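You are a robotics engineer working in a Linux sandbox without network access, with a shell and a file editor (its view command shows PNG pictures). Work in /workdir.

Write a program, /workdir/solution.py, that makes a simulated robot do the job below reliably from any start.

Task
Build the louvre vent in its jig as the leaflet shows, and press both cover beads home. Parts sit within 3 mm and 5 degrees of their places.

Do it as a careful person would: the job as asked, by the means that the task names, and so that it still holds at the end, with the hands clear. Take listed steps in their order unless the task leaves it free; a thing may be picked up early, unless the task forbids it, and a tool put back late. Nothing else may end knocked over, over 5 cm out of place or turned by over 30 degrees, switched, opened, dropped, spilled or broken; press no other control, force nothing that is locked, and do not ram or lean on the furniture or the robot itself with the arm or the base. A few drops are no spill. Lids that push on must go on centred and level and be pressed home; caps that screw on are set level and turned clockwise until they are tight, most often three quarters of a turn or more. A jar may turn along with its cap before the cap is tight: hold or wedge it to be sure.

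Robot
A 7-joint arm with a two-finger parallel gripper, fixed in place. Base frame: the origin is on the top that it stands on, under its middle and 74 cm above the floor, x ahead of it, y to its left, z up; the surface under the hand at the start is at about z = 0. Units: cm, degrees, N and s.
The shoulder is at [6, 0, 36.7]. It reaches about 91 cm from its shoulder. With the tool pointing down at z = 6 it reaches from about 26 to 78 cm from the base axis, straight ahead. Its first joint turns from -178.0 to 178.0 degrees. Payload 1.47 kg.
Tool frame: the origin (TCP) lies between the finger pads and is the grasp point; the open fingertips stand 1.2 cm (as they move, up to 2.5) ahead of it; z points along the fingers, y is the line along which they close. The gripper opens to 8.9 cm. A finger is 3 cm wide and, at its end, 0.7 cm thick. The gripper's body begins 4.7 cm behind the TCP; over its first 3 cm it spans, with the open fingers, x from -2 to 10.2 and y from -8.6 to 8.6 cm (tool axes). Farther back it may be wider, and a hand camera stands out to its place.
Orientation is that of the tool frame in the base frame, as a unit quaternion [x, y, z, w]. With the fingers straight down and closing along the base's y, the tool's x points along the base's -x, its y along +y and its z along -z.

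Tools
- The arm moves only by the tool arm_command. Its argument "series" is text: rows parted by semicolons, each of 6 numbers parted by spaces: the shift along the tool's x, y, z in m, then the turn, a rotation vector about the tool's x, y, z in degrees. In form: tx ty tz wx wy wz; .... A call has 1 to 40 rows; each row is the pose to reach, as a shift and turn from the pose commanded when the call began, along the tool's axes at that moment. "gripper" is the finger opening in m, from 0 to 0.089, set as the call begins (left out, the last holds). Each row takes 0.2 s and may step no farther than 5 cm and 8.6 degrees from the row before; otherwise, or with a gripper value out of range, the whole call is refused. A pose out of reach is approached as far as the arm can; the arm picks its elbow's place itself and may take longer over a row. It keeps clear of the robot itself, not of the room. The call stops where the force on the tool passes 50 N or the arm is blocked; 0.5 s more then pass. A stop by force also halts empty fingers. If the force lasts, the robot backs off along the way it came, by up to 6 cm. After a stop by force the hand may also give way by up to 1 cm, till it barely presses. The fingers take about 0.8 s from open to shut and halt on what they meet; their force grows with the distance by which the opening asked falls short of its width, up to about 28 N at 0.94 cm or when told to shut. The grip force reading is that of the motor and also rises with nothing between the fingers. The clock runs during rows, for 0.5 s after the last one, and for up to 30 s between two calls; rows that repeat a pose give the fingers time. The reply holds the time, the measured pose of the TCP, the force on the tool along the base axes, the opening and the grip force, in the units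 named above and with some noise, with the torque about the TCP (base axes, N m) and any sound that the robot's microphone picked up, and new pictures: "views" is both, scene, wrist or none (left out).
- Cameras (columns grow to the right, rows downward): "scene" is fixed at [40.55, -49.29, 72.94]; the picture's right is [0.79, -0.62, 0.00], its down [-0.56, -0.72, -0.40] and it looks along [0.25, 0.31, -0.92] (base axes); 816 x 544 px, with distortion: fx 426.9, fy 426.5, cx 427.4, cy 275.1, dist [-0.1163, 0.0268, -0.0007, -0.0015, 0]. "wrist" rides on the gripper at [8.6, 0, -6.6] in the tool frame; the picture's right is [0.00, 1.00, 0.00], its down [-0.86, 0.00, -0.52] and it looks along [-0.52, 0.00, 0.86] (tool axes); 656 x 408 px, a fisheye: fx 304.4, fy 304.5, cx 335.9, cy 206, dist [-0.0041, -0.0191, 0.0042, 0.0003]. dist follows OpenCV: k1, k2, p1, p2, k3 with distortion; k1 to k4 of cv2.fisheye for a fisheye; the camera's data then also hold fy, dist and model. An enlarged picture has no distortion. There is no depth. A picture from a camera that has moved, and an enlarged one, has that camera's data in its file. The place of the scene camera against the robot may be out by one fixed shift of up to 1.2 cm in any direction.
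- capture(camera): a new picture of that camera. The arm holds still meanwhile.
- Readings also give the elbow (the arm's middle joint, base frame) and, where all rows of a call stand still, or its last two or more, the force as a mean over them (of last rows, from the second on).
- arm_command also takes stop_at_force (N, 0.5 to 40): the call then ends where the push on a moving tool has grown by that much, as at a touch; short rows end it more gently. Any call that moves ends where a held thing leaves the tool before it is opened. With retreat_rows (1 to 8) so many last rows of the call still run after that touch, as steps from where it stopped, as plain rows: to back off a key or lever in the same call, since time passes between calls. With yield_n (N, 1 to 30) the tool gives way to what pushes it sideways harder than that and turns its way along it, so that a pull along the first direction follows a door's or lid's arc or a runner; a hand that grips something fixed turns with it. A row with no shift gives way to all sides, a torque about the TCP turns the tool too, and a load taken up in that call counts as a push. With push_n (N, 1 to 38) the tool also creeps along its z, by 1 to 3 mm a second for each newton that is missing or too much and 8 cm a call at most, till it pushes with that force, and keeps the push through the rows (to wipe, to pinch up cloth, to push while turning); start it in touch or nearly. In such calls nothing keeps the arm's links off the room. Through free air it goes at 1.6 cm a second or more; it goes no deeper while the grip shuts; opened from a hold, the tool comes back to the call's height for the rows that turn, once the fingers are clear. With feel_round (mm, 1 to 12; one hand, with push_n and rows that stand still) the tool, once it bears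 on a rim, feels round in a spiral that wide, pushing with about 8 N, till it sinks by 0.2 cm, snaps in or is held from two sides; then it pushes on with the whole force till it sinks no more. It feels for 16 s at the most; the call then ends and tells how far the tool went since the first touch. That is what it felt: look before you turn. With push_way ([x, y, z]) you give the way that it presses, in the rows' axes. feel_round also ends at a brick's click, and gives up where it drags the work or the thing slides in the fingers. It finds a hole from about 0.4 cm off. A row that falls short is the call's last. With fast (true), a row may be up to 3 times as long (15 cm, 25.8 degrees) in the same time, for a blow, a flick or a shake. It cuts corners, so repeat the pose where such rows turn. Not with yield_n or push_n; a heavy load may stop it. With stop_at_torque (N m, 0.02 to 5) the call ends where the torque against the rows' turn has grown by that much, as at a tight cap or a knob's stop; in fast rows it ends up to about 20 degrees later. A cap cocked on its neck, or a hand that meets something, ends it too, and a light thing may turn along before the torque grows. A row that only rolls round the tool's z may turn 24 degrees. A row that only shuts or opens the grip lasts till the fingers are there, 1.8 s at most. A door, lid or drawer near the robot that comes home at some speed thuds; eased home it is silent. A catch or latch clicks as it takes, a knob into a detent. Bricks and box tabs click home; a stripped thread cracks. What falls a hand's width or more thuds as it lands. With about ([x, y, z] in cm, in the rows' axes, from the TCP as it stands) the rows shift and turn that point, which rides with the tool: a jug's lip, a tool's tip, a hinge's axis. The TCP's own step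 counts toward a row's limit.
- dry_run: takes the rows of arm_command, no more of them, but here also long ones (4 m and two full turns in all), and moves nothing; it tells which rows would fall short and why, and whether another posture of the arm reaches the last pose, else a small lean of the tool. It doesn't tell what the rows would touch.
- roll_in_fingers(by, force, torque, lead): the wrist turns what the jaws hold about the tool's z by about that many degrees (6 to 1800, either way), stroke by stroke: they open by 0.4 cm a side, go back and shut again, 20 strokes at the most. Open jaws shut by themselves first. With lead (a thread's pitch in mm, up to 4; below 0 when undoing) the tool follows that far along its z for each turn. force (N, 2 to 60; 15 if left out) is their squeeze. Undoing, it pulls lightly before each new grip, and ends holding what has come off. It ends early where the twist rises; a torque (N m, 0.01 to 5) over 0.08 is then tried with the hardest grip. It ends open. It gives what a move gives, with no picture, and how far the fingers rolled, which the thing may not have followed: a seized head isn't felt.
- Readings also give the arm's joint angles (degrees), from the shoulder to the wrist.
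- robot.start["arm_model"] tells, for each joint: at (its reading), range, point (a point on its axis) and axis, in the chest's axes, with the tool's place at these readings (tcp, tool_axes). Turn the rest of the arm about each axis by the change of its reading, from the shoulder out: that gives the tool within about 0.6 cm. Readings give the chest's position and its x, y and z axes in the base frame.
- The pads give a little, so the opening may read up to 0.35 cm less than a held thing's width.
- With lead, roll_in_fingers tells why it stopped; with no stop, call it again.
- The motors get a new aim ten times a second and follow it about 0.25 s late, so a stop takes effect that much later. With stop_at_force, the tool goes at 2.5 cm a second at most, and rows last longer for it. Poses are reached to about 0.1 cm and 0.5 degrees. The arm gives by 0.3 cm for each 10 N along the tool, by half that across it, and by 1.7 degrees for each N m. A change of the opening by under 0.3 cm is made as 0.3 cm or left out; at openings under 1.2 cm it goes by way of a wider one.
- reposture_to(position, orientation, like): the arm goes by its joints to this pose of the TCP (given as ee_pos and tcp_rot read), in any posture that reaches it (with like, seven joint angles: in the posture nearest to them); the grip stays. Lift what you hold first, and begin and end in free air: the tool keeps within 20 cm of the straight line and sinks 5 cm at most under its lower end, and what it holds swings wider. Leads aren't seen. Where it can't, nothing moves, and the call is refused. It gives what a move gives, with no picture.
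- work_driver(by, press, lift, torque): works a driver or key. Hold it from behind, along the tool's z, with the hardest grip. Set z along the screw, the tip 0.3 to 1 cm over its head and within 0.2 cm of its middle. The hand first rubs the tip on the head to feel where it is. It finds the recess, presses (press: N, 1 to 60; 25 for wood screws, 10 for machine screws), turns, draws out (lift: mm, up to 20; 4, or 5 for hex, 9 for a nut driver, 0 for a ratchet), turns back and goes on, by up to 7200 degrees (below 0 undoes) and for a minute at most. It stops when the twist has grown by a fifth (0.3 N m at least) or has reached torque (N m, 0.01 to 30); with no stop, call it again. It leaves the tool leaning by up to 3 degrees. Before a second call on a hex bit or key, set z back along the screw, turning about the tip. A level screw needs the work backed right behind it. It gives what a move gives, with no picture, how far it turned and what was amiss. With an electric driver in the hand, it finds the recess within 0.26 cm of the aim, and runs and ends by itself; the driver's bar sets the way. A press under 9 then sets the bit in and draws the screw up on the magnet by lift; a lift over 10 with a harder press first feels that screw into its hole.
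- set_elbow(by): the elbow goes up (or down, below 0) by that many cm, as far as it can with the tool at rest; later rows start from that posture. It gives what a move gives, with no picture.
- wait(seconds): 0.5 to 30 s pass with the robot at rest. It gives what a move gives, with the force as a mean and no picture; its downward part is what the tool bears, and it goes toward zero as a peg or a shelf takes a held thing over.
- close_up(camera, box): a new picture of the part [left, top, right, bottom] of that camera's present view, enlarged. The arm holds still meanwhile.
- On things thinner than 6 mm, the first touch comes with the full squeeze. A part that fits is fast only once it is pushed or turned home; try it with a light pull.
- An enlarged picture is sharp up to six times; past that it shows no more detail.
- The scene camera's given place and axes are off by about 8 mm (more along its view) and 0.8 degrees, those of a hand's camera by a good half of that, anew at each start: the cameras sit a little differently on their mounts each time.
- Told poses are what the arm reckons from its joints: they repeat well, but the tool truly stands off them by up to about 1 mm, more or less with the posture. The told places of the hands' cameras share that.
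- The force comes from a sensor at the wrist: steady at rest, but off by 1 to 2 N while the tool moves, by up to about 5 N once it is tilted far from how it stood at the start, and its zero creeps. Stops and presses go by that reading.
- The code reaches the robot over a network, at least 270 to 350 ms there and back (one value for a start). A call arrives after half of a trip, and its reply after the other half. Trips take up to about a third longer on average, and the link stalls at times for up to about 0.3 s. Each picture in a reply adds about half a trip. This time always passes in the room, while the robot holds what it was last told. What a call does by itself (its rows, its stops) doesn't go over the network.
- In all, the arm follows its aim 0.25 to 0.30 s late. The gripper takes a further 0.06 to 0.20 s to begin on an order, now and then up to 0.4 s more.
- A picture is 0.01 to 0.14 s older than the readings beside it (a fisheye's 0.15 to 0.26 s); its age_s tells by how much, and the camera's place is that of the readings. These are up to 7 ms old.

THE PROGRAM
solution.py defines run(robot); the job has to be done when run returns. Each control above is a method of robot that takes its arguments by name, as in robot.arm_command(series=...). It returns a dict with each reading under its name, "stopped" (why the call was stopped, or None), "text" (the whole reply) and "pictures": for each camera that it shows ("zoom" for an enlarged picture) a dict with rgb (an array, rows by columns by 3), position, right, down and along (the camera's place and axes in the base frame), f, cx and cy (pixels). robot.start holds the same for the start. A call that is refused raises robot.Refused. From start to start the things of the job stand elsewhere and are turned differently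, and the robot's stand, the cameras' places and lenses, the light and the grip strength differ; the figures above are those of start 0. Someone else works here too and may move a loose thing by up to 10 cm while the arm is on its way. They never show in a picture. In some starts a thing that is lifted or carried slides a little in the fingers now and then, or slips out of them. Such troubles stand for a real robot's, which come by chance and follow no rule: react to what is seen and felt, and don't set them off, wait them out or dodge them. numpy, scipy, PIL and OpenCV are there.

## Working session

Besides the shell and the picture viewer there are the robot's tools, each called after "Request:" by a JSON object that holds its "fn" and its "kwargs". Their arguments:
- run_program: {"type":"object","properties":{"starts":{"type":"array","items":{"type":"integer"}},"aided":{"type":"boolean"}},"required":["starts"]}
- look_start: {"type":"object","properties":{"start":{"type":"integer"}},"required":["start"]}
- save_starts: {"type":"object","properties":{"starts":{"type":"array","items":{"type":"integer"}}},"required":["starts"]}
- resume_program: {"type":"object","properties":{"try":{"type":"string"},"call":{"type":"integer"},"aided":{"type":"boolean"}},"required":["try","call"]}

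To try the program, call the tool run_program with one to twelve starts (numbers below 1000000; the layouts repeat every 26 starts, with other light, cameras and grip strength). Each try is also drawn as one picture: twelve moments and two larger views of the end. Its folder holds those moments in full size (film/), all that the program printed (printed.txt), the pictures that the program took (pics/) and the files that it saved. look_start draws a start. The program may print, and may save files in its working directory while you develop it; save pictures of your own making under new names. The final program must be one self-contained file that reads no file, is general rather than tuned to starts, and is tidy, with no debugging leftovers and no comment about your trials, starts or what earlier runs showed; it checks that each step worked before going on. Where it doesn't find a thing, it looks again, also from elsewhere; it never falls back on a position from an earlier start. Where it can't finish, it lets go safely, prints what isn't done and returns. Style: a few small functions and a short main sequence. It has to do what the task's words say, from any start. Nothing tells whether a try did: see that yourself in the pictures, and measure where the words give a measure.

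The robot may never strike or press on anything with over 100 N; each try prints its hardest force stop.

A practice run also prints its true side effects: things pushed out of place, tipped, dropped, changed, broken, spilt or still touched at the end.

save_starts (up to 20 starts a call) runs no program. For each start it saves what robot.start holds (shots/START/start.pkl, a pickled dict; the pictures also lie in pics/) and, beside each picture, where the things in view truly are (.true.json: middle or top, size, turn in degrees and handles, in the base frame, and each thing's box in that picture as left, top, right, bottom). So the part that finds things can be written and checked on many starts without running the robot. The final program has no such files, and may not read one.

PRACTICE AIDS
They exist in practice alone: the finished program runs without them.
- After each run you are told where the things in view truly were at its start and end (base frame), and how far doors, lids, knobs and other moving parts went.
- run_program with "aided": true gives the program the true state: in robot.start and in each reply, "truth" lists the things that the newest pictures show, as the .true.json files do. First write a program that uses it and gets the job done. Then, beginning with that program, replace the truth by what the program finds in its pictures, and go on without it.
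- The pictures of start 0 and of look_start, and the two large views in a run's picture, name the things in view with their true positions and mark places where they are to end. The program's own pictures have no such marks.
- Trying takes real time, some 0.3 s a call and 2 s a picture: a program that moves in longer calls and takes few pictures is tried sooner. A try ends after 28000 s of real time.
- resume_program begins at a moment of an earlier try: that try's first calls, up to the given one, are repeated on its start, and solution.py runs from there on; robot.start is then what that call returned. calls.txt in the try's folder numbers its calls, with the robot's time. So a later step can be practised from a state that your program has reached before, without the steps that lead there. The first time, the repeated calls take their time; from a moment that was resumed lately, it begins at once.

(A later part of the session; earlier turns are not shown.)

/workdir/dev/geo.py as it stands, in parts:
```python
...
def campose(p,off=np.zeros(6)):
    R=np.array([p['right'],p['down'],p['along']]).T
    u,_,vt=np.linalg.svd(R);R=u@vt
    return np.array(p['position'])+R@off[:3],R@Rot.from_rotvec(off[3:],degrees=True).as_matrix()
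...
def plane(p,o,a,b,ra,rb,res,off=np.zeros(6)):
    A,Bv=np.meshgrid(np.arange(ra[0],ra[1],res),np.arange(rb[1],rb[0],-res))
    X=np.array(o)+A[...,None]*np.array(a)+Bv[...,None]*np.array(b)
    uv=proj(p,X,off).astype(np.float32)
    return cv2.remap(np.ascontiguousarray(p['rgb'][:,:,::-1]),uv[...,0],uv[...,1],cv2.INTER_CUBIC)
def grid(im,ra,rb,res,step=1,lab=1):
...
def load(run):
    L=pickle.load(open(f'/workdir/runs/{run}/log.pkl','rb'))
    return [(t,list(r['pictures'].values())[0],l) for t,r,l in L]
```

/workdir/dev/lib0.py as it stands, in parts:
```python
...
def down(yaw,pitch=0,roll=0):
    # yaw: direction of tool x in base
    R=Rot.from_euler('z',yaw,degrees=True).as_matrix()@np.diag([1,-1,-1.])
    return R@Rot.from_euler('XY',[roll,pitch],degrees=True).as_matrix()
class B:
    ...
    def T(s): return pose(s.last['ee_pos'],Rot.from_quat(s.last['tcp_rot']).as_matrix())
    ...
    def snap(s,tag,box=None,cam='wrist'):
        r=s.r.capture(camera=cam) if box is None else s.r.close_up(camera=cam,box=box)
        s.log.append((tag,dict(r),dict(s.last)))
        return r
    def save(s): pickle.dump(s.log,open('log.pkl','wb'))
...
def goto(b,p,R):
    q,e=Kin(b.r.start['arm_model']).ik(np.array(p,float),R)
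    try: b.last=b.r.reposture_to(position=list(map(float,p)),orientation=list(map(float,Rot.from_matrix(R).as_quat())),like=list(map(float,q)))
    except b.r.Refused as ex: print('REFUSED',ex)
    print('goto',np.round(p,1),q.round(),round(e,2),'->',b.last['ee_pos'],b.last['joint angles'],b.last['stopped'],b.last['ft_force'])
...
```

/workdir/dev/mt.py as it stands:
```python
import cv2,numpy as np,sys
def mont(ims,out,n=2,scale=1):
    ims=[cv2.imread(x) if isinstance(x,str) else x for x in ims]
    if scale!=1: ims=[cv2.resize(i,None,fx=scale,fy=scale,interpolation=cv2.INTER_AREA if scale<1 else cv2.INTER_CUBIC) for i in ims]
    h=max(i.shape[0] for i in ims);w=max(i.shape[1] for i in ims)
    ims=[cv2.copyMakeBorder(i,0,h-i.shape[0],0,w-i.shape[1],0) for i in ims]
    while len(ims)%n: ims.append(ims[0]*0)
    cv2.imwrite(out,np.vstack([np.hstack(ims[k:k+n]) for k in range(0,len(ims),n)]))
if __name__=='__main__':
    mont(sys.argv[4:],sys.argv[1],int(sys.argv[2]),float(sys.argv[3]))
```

View /workdir/dev/a.png

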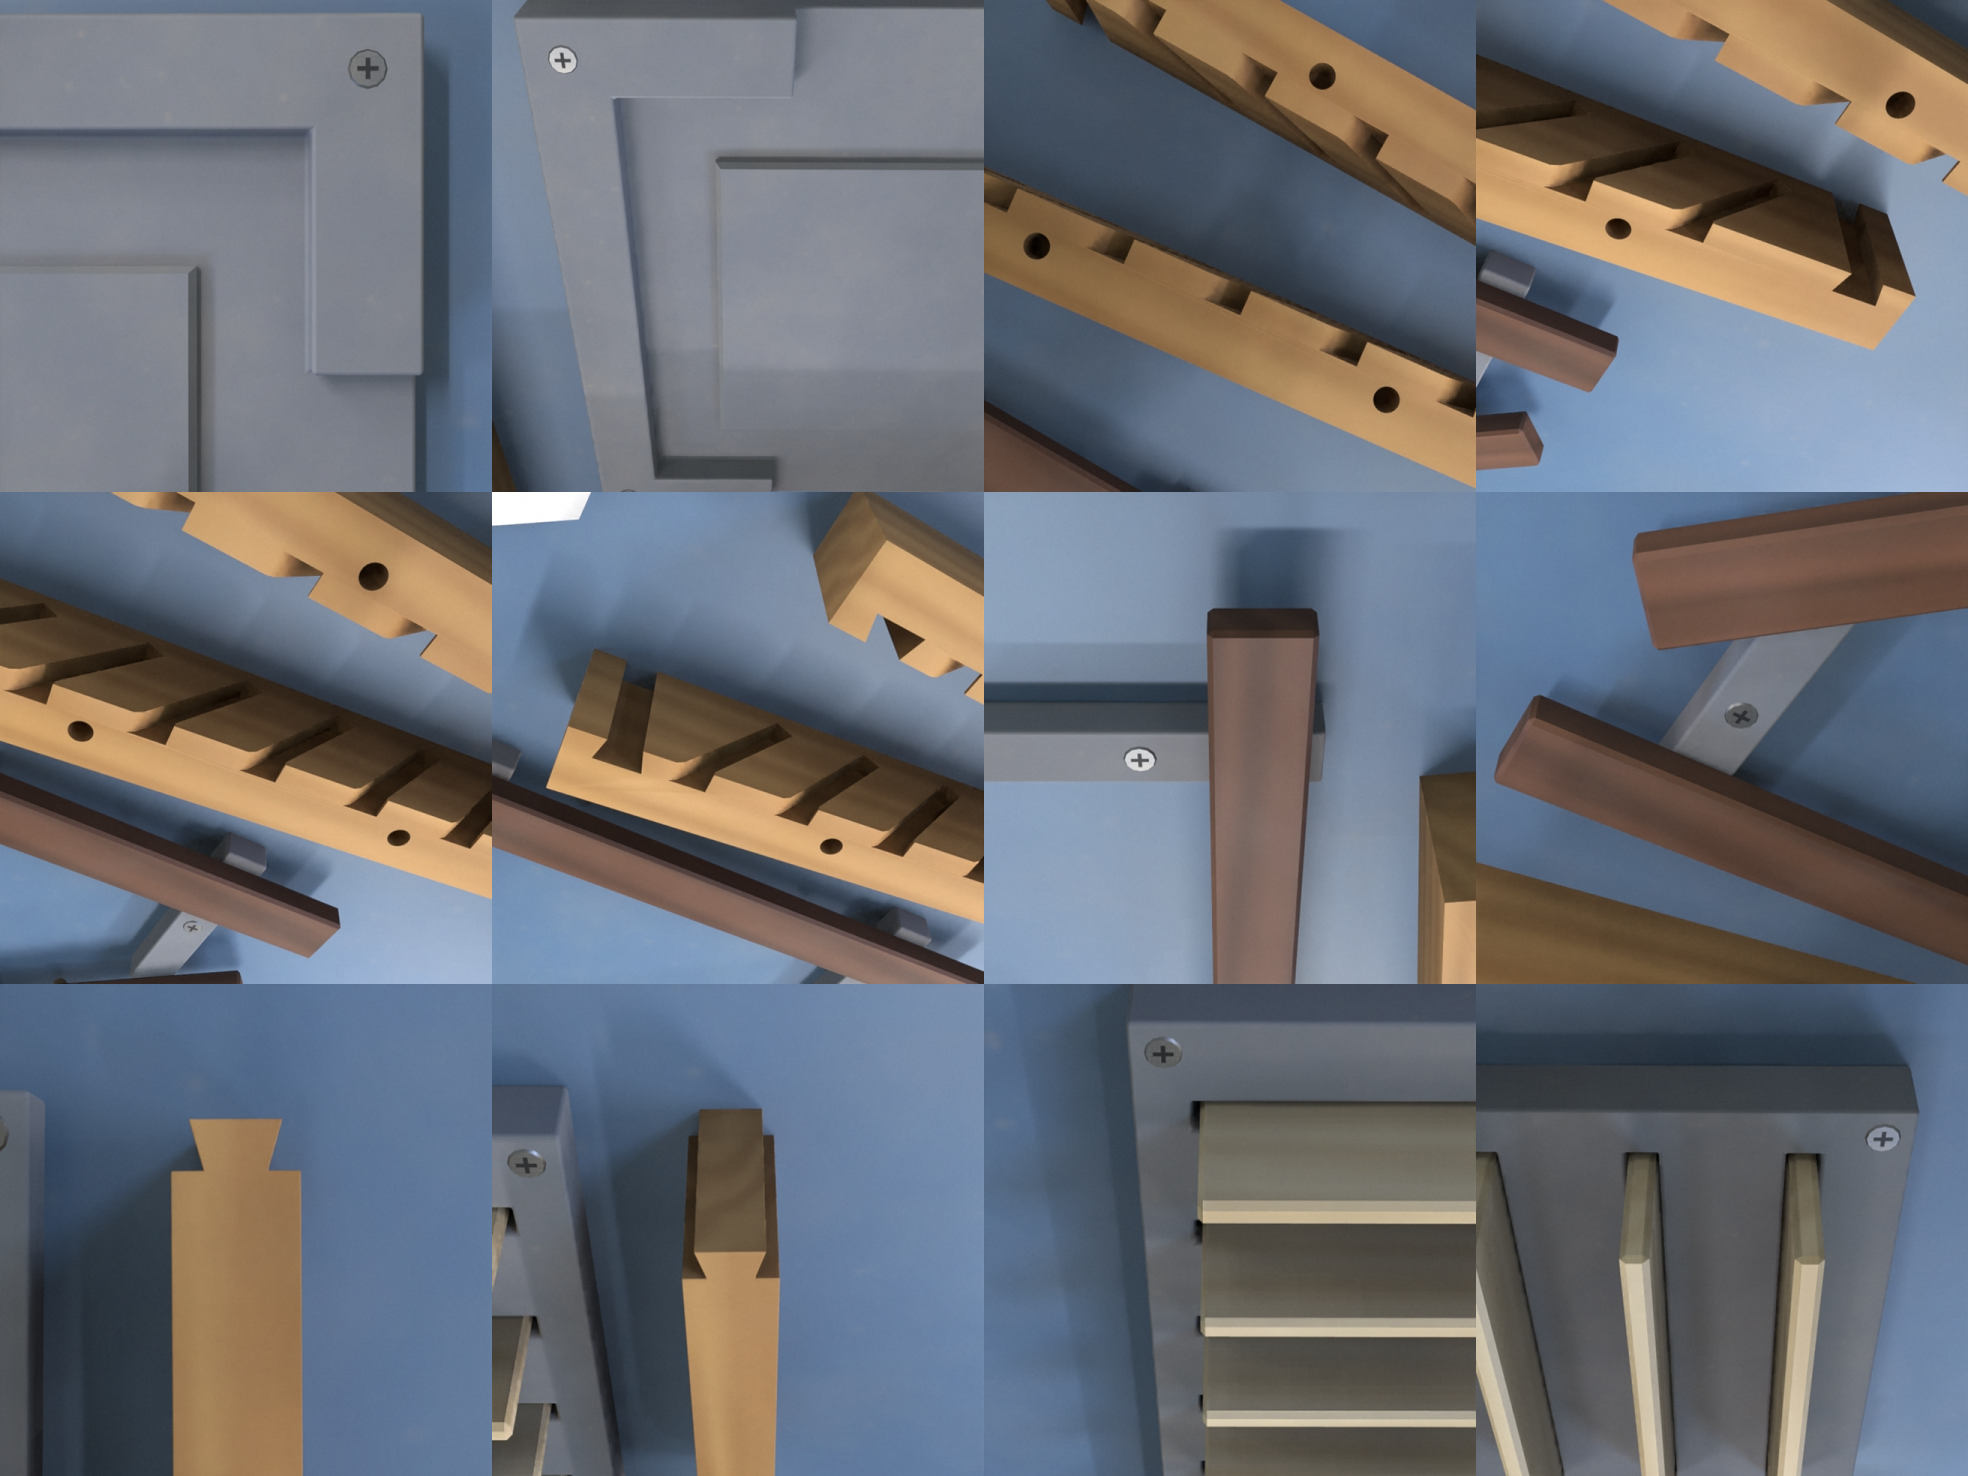

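```bash
cd /workdir/dev; cat > c4.py <<'E'
from geo import *
L2=load('005_start1');off=np.load('off1.npy');P=[p for t,p,l in L2]
def backproj(p,uv,z):
    c,R=campose(p,off);d=R@np.array([(uv[0]-p['cx'])/p['f'],(uv[1]-p['cy'])/p['f'],1]);return c+d*(z-c[2])/d[2]
# holes of the side at (29.4,29.7)
h=[backproj(P[9],np.array(uv)/.75,4.) for uv in [(1036-984,245),(1386-984,399)]]
print(h,np.linalg.norm(h[1]-h[0]))
h2=[backproj(P[12],np.array(uv)/.75,4.) for uv in [(80,730-492),(399,837-492)]];print(h2)
a=h[0]-h[1];a/=np.linalg.norm(a);b=np.cross([0,0,1],a);print(np.degrees(np.arctan2(a[1],a[0])))
o=(h[0]+h[1])/2
ims=[]
for v,ra in((8,(-13.5,-3)),(9,(-5.2,5.3)),(10,(3,13.5))):
    ims.append(grid(plane(P[v],o,a,b,ra,(-2,1.6),.0125,off),ra,(-2,1.6),.0125,.5))
for v,ra in((11,(-13.5,-3)),(12,(-5.2,5.3)),(13,(3,13.5))):
    ims.append(grid(plane(P[v],o*[1,1,0]-b*1.1,a,[0,0,1],ra,(-.5,4.5),.0125,off),ra,(-.5,4.5),.0125,.5))
cv2.imwrite('a.png',np.vstack([np.hstack([np.vstack([ims[0],ims[3]]),np.vstack([ims[2],ims[5]])]),np.hstack([np.vstack([ims[1],ims[4]]),np.vstack([ims[1],ims[4]])*0])]))
E
python3 c4.py
```

```text
[array([34.225, 30.554,  4.   ]), array([24.896, 29.492,  4.   ])] 9.388563200047216
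[array([34.15 , 30.507,  4.   ]), array([24.798, 29.442,  4.   ])]
6.495295166865017
```

View /workdir/dev/a.png

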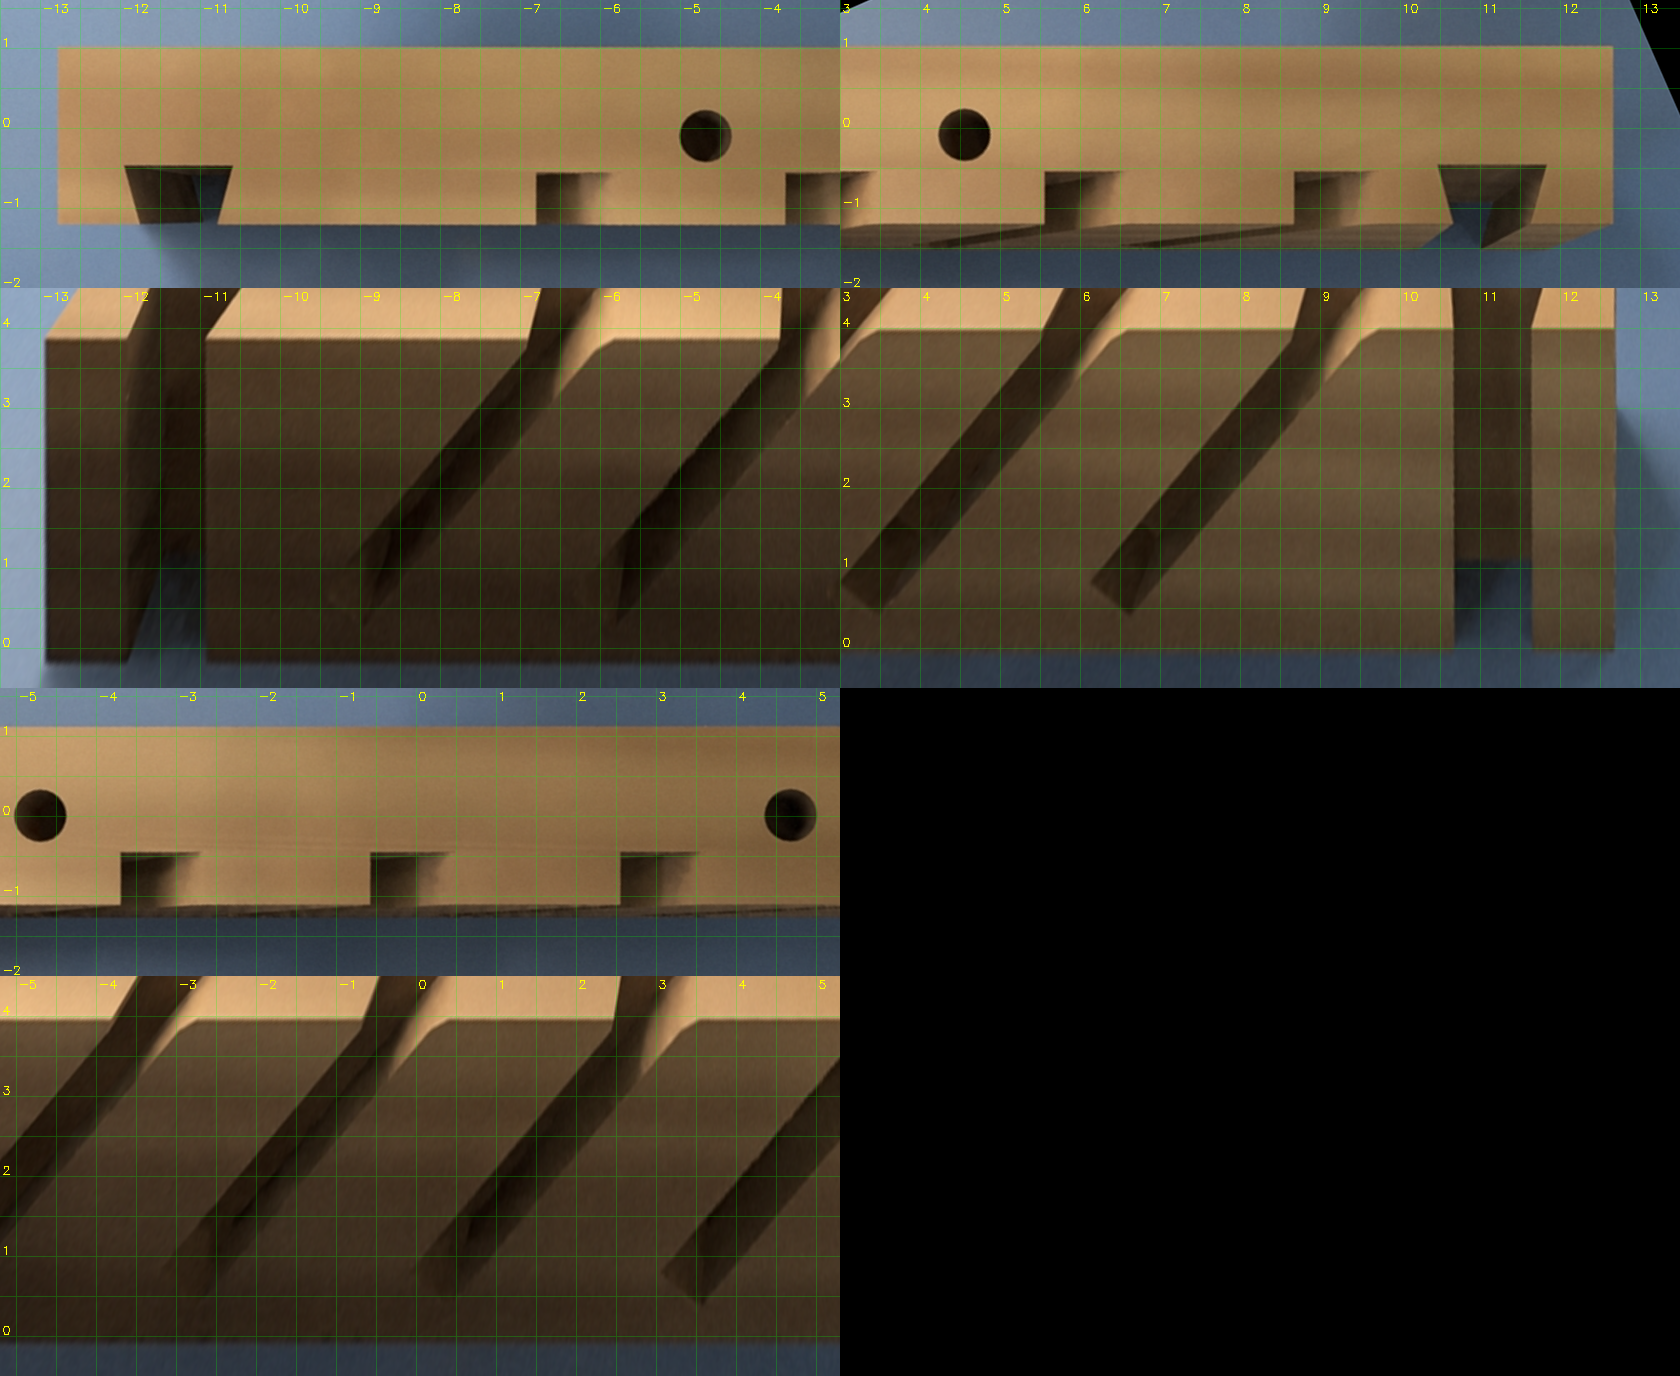

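```bash
cd /workdir/dev; cat > c5.py <<'E'
from geo import *
L2=load('005_start1');off=np.load('off1.npy');P=[p for t,p,l in L2]
def backproj(p,uv,z):
    c,R=campose(p,off);d=R@np.array([(uv[0]-p['cx'])/p['f'],(uv[1]-p['cy'])/p['f'],1]);return c+d*(z-c[2])/d[2]
X,Y,Z=np.eye(3)
e=[backproj(P[19],np.array(uv)/.75,4.) for uv in [(171,1171-984),(301,1171-984),(189,1119-984),(282,1119-984),(203,1171-984),(269,1171-984)]]
print(np.array(e),[np.linalg.norm(e[i]-e[i+1]) for i in(0,2,4)])
o=(e[0]+e[1])/2;a=e[1]-e[0];a/=np.linalg.norm(a);b=np.cross(Z,a)
ims=[grid(plane(P[19],o,a,b,(-1.2,1.2),(-.6,1.),.004,off),(-1.2,1.2),(-.6,1.),.004,.1,.5)]
c=np.array([30.15,2.62,0])
for z in (1.8,.8):
    ims.append(grid(plane(P[5],c+Z*z,X,Y,(4.5,10.6),(8.5,15.2),.01,off),(4.5,10.6),(8.5,15.2),.01,.5))
ims.append(grid(plane(P[6],c+X*10.1,Y,Z,(8.,15.5),(-1,3),.0125,off),(8.,15.5),(-1,3),.0125,.5))
ims.append(grid(plane(P[7],c+X*10.1,Y,Z,(8.,15.5),(-1,3),.0125,off),(8.,15.5),(-1,3),.0125,.5))
ims.append(grid(plane(P[17],np.array([47.85,36.4,0]),Y,Z,(-3,4),(-1,3),.0125,off),(-3,4),(-1,3),.0125,.5))
mont(ims,'a.png',3)
E
python3 c5.py
```

```text
[[ 24.686 -37.635   4.   ]
 [ 22.871 -37.648   4.   ]
 [ 24.44  -38.363   4.   ]
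 [ 23.142 -38.372   4.   ]
 [ 24.24  -37.639   4.   ]
 [ 23.318 -37.645   4.   ]] [np.float64(1.8148669439047116), np.float64(1.2980372079755167), np.float64(0.9213939499248495)]
```

View /workdir/dev/a.png

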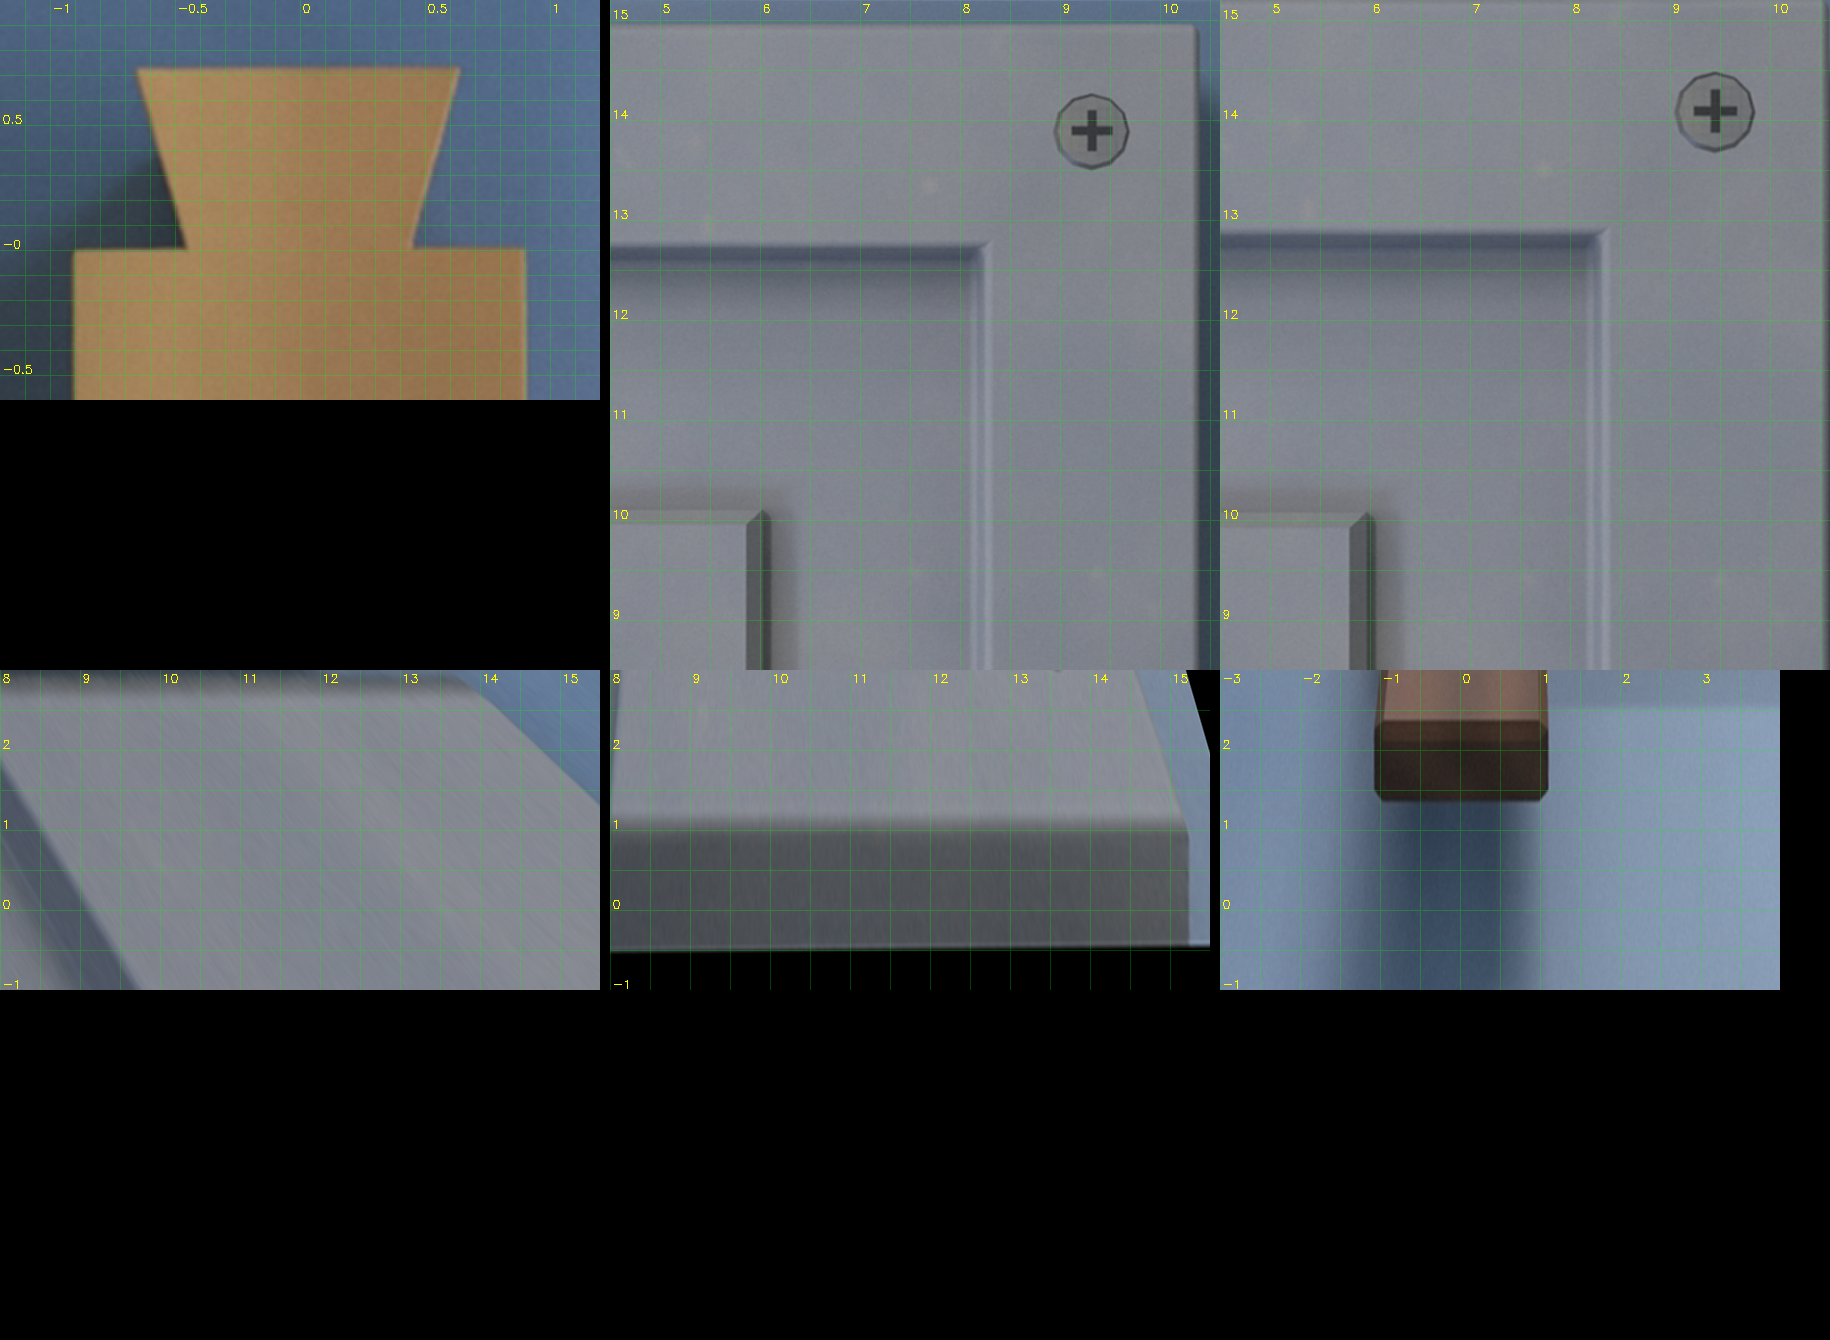

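```bash
cd /workdir
cat dev/lib0.py > solution.py; cat >> solution.py <<'E'
def run(robot):
    b=B(robot)
    goto(b,[40,-8,20],down(0));goto(b,[30,2.6,8],down(0))
    T0=b.T()
    def show(tag):
        l=b.last;T=np.linalg.inv(T0)@b.T()
        print(tag,l['time_s'],(T[:3,3]*10).round(1),Rot.from_matrix(T[:3,:3]).as_rotvec(degrees=True).round(2),l['joint angles'],l['ft_force'],l['wrist_torque'],l['stopped'])
    def cmd(tag,rows,**kw):
        b.last=robot.arm_command(series=';'.join(' '.join('%.6f'%v for v in np.array(r)*[.001,.001,.001,1,1,1]) for r in rows),**kw);show(tag)
    z=[0]*6
    for k in range(2): b.last=robot.wait(seconds=1);show('wait')
    for k in range(5): cmd('zero',[z])
    for k in range(2): b.last=robot.wait(seconds=1);show('wait')
    for k in range(3): cmd('zero5',[z]*5)
    for ax in range(3):
        for sg in (1,-1):
            for k in range(5):
                r=np.zeros(6);r[ax]=.3*sg;cmd(f'step{ax}{sg:+}',[r])
    for k in range(4): cmd('rz',[[0,0,0,0,0,.2]])
    for k in range(3): cmd('dz5',[[0,0,5,0,0,0]],stop_at_force=5)
    for k in range(3): cmd('uz5',[[0,0,-1*j,0,0,0] for j in range(1,6)])
    for w in (.089,.05,.022,.006,0):
        cmd('grip',[z]*4,gripper=w);print(b.last['gripper_width'],b.last['gripper_force'])
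        cmd('touch',[[0,0,20*j,0,0,0] for j in range(1,5)],stop_at_force=4);print('z',b.last['ee_pos'],b.last['text'][:0])
        b.last=robot.wait(seconds=.5);show('wait')
        cmd('up',[[0,0,-20,0,0,0]])
    goto(b,[30,2.6,14],down(0));goto(b,[30,-12,14],down(0));goto(b,[24,-12,6],down(0))
    for w in (.089,0):
        cmd('grip',[z]*4,gripper=w)
        cmd('touch',[[0,0,20*j,0,0,0] for j in range(1,5)],stop_at_force=4);print('z',b.last['ee_pos'],b.last['text'])
        cmd('up',[[0,0,-20,0,0,0]])
    goto(b,[24,-12,16],down(0))
    for w,yaw in((.089,-10),(.022,-10),(.006,-10),(.022,80),(.022,-100)):
        goto(b,[33,-12,16],down(yaw));cmd('grip',[z]*4,gripper=w)
        b.snap('grip',[300,0,750,400],'scene');b.snap('gw',[136,8,536,408])
    b.save()
E
```

```text
(no output)
```

Request:
{"fn": "run_program", "kwargs": {"starts": [1]}}

```text
start 1: the program ran to its end; ended at 146 s after 104 calls; force stops 1, the hardest at 50 N; side effects: none; picture: runs/006_start1/film.png
truly, at the start (base frame, cm): louvre slat middle [35.0, -19.3, 2.5], turned -90.0 degrees; louvre slat middle [35.0, -22.8, 2.5], turned -90.0 degrees; louvre slat middle [35.0, -26.3, 2.5], turned -90.0 degrees; louvre slat middle [35.0, -29.8, 2.5], turned -90.0 degrees; louvre slat middle [35.0, -33.3, 2.5], turned -90.0 degrees; louvre slat middle [35.0, -36.8, 2.5], turned -90.0 degrees; louvre side middle [25.5, 23.1, 2.0], turned 1.0 degrees; louvre end middle [23.6, -31.8, 2.0], turned -179.0 degrees; louvre side middle [29.4, 29.7, 2.0], turned 6.0 degrees; louvre end middle [10.9, -20.5, 2.0], turned 145.0 degrees; cover bead middle [35.0, 36.3, 1.2], turned 0.0 degrees; cover bead middle [32.9, 49.1, 1.0], turned 39.0 degrees; leaflet middle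 [53.7, 5.5, 13.3], turned -90.0 degrees
truly, at the end (base frame, cm): louvre slat middle [35.0, -19.3, 2.5], turned -90.0 degrees; louvre slat middle [35.0, -22.8, 2.5], turned -90.0 degrees; louvre slat middle [35.0, -26.3, 2.5], turned -90.0 degrees; louvre slat middle [35.0, -29.8, 2.5], turned -90.0 degrees; louvre slat middle [35.0, -33.3, 2.5], turned -90.0 degrees; louvre slat middle [35.0, -36.8, 2.5], turned -90.0 degrees; louvre side middle [25.5, 23.1, 2.0], turned 1.0 degrees; louvre end middle [23.6, -31.8, 2.0], turned -179.0 degrees; louvre side middle [29.4, 29.7, 2.0], turned 6.0 degrees; louvre end middle [10.9, -20.5, 2.0], turned 145.0 degrees; cover bead middle [35.0, 36.3, 1.2], turned 0.0 degrees; cover bead middle [32.9, 49.1, 1.0], turned 39.0 degrees; leaflet middle [53.7, 5.5, 13.3], turned -90.0 degrees
on the tool changed by as much as was asked; the commanded pose now lies on the row's line, as far along as the tool got
z [23.94, -12.03, 4.16] time_s: 116.3
ee_pos: [23.94, -12.03, 4.16]
tcp_rot: [1.0, 0.0, -0.001, 0.001]
ft_force: [0.2, 0.5, 0.1]
wrist_torque: [-0.07, 0.02, 0.0]
gripper_width: 0.0
gripper_force: 22.3
joint angles: [-32.0, 13.9, -2.5, 175.8, -2.8, -9.7, -31.7]
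elbow: [16.21, -6.61, 63.91]
joints allow a turn about the tool's z of: [280.0, -210.0]
chest position: [-0.01, 0.01, 36.7]
chest axes: [[1.0, 0.0, 0.0], [0.0, 1.0, 0.0], [0.0, 0.0, 1.0]]
stops so far: 1, the hardest at 50 N
stopped in row 1: the force on the tool changed by as much as was asked; the commanded pose now lies on the row's line, as far along as the tool got
up 117.5 [-60.6 145.8  18.9] [-0.11 -0.11  0.  ] [-31.4, 5.4, -3.1, 177.6, -2.6, -3.0, -31.8] [0.2, 0.8, 0.0] [-0.11, 0.03, 0.0] None
goto [ 24 -12  16] [-34. -35.   0. 179.   0.  36. -34.] 0.01 -> [24.01, -12.02, 16.02] [-33.1, -34.9, -0.8, 178.7, -1.1, 36.1, -32.8] None [0.2, 0.5, 0.1]
goto [ 33 -12  16] [-24. -14.   0. 164.   0.  30. -14.] 0.0 -> [33.07, -11.96, 16.01] [-24.5, -13.9, 0.7, 163.7, 0.5, 30.1, -14.3] None [-0.3, 0.5, -0.1]
grip 123.4 [ 30.9 145.6 -80.4] [0.11 0.11 9.87] [-24.5, -13.9, 0.6, 163.8, 0.5, 30.0, -14.4] [-0.3, 0.5, 0.0] [-0.07, -0.05, 0.0] None
goto [ 33 -12  16] [-24. -14.   0. 164.   0.  30. -14.] 0.0 -> [33.04, -11.97, 16.01] [-24.5, -13.9, 0.6, 163.8, 0.5, 30.0, -14.4] None [-0.3, 0.7, -0.1]
grip 127.7 [ 30.9 145.6 -80.3] [0.11 0.11 9.87] [-24.5, -13.9, 0.6, 163.8, 0.5, 30.0, -14.4] [-0.2, 0.7, 0.0] [-0.1, -0.03, 0.0] None
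goto [ 33 -12  16] [-24. -14.   0. 164.   0.  30. -14.] 0.0 -> [33.04, -11.97, 16.0] [-24.5, -13.9, 0.6, 163.8, 0.5, 30.0, -14.4] None [-0.1, 0.5, -0.1]
grip 131.8 [ 30.9 145.6 -80.3] [0.11 0.11 9.87] [-24.5, -13.9, 0.6, 163.8, 0.5, 30.0, -14.4] [-0.1, 0.6, 0.0] [-0.08, -0.01, 0.0] None
goto [ 33 -12  16] [ -24.  -14.    0.  164.    0.   30. -104.] 0.0 -> [33.01, -12.0, 15.97] [-24.7, -13.9, 0.7, 163.8, 0.7, 30.1, -104.3] None [-0.3, 0.6, 0.0]
grip 137.6 [ 30.5 145.9 -79.9] [  0.12   0.12 -79.86] [-24.7, -13.9, 0.7, 163.8, 0.7, 30.1, -104.5] [0.1, 0.6, -0.1] [-0.07, 0.02, 0.0] None
goto [ 33 -12  16] [-24. -14.   0. 164.   0.  30.  76.] 0.0 -> [33.0, -12.03, 16.02] [-24.2, -14.0, 0.3, 163.8, -0.2, 30.2, 76.1] None [0.6, 0.9, -0.4]
grip 144.8 [ 30.5 146.2 -80.5] [-0.13  0.13 99.82] [-24.2, -14.0, 0.3, 163.8, -0.2, 30.2, 76.0] [0.6, 0.9, -0.2] [-0.12, 0.09, 0.0] None
```

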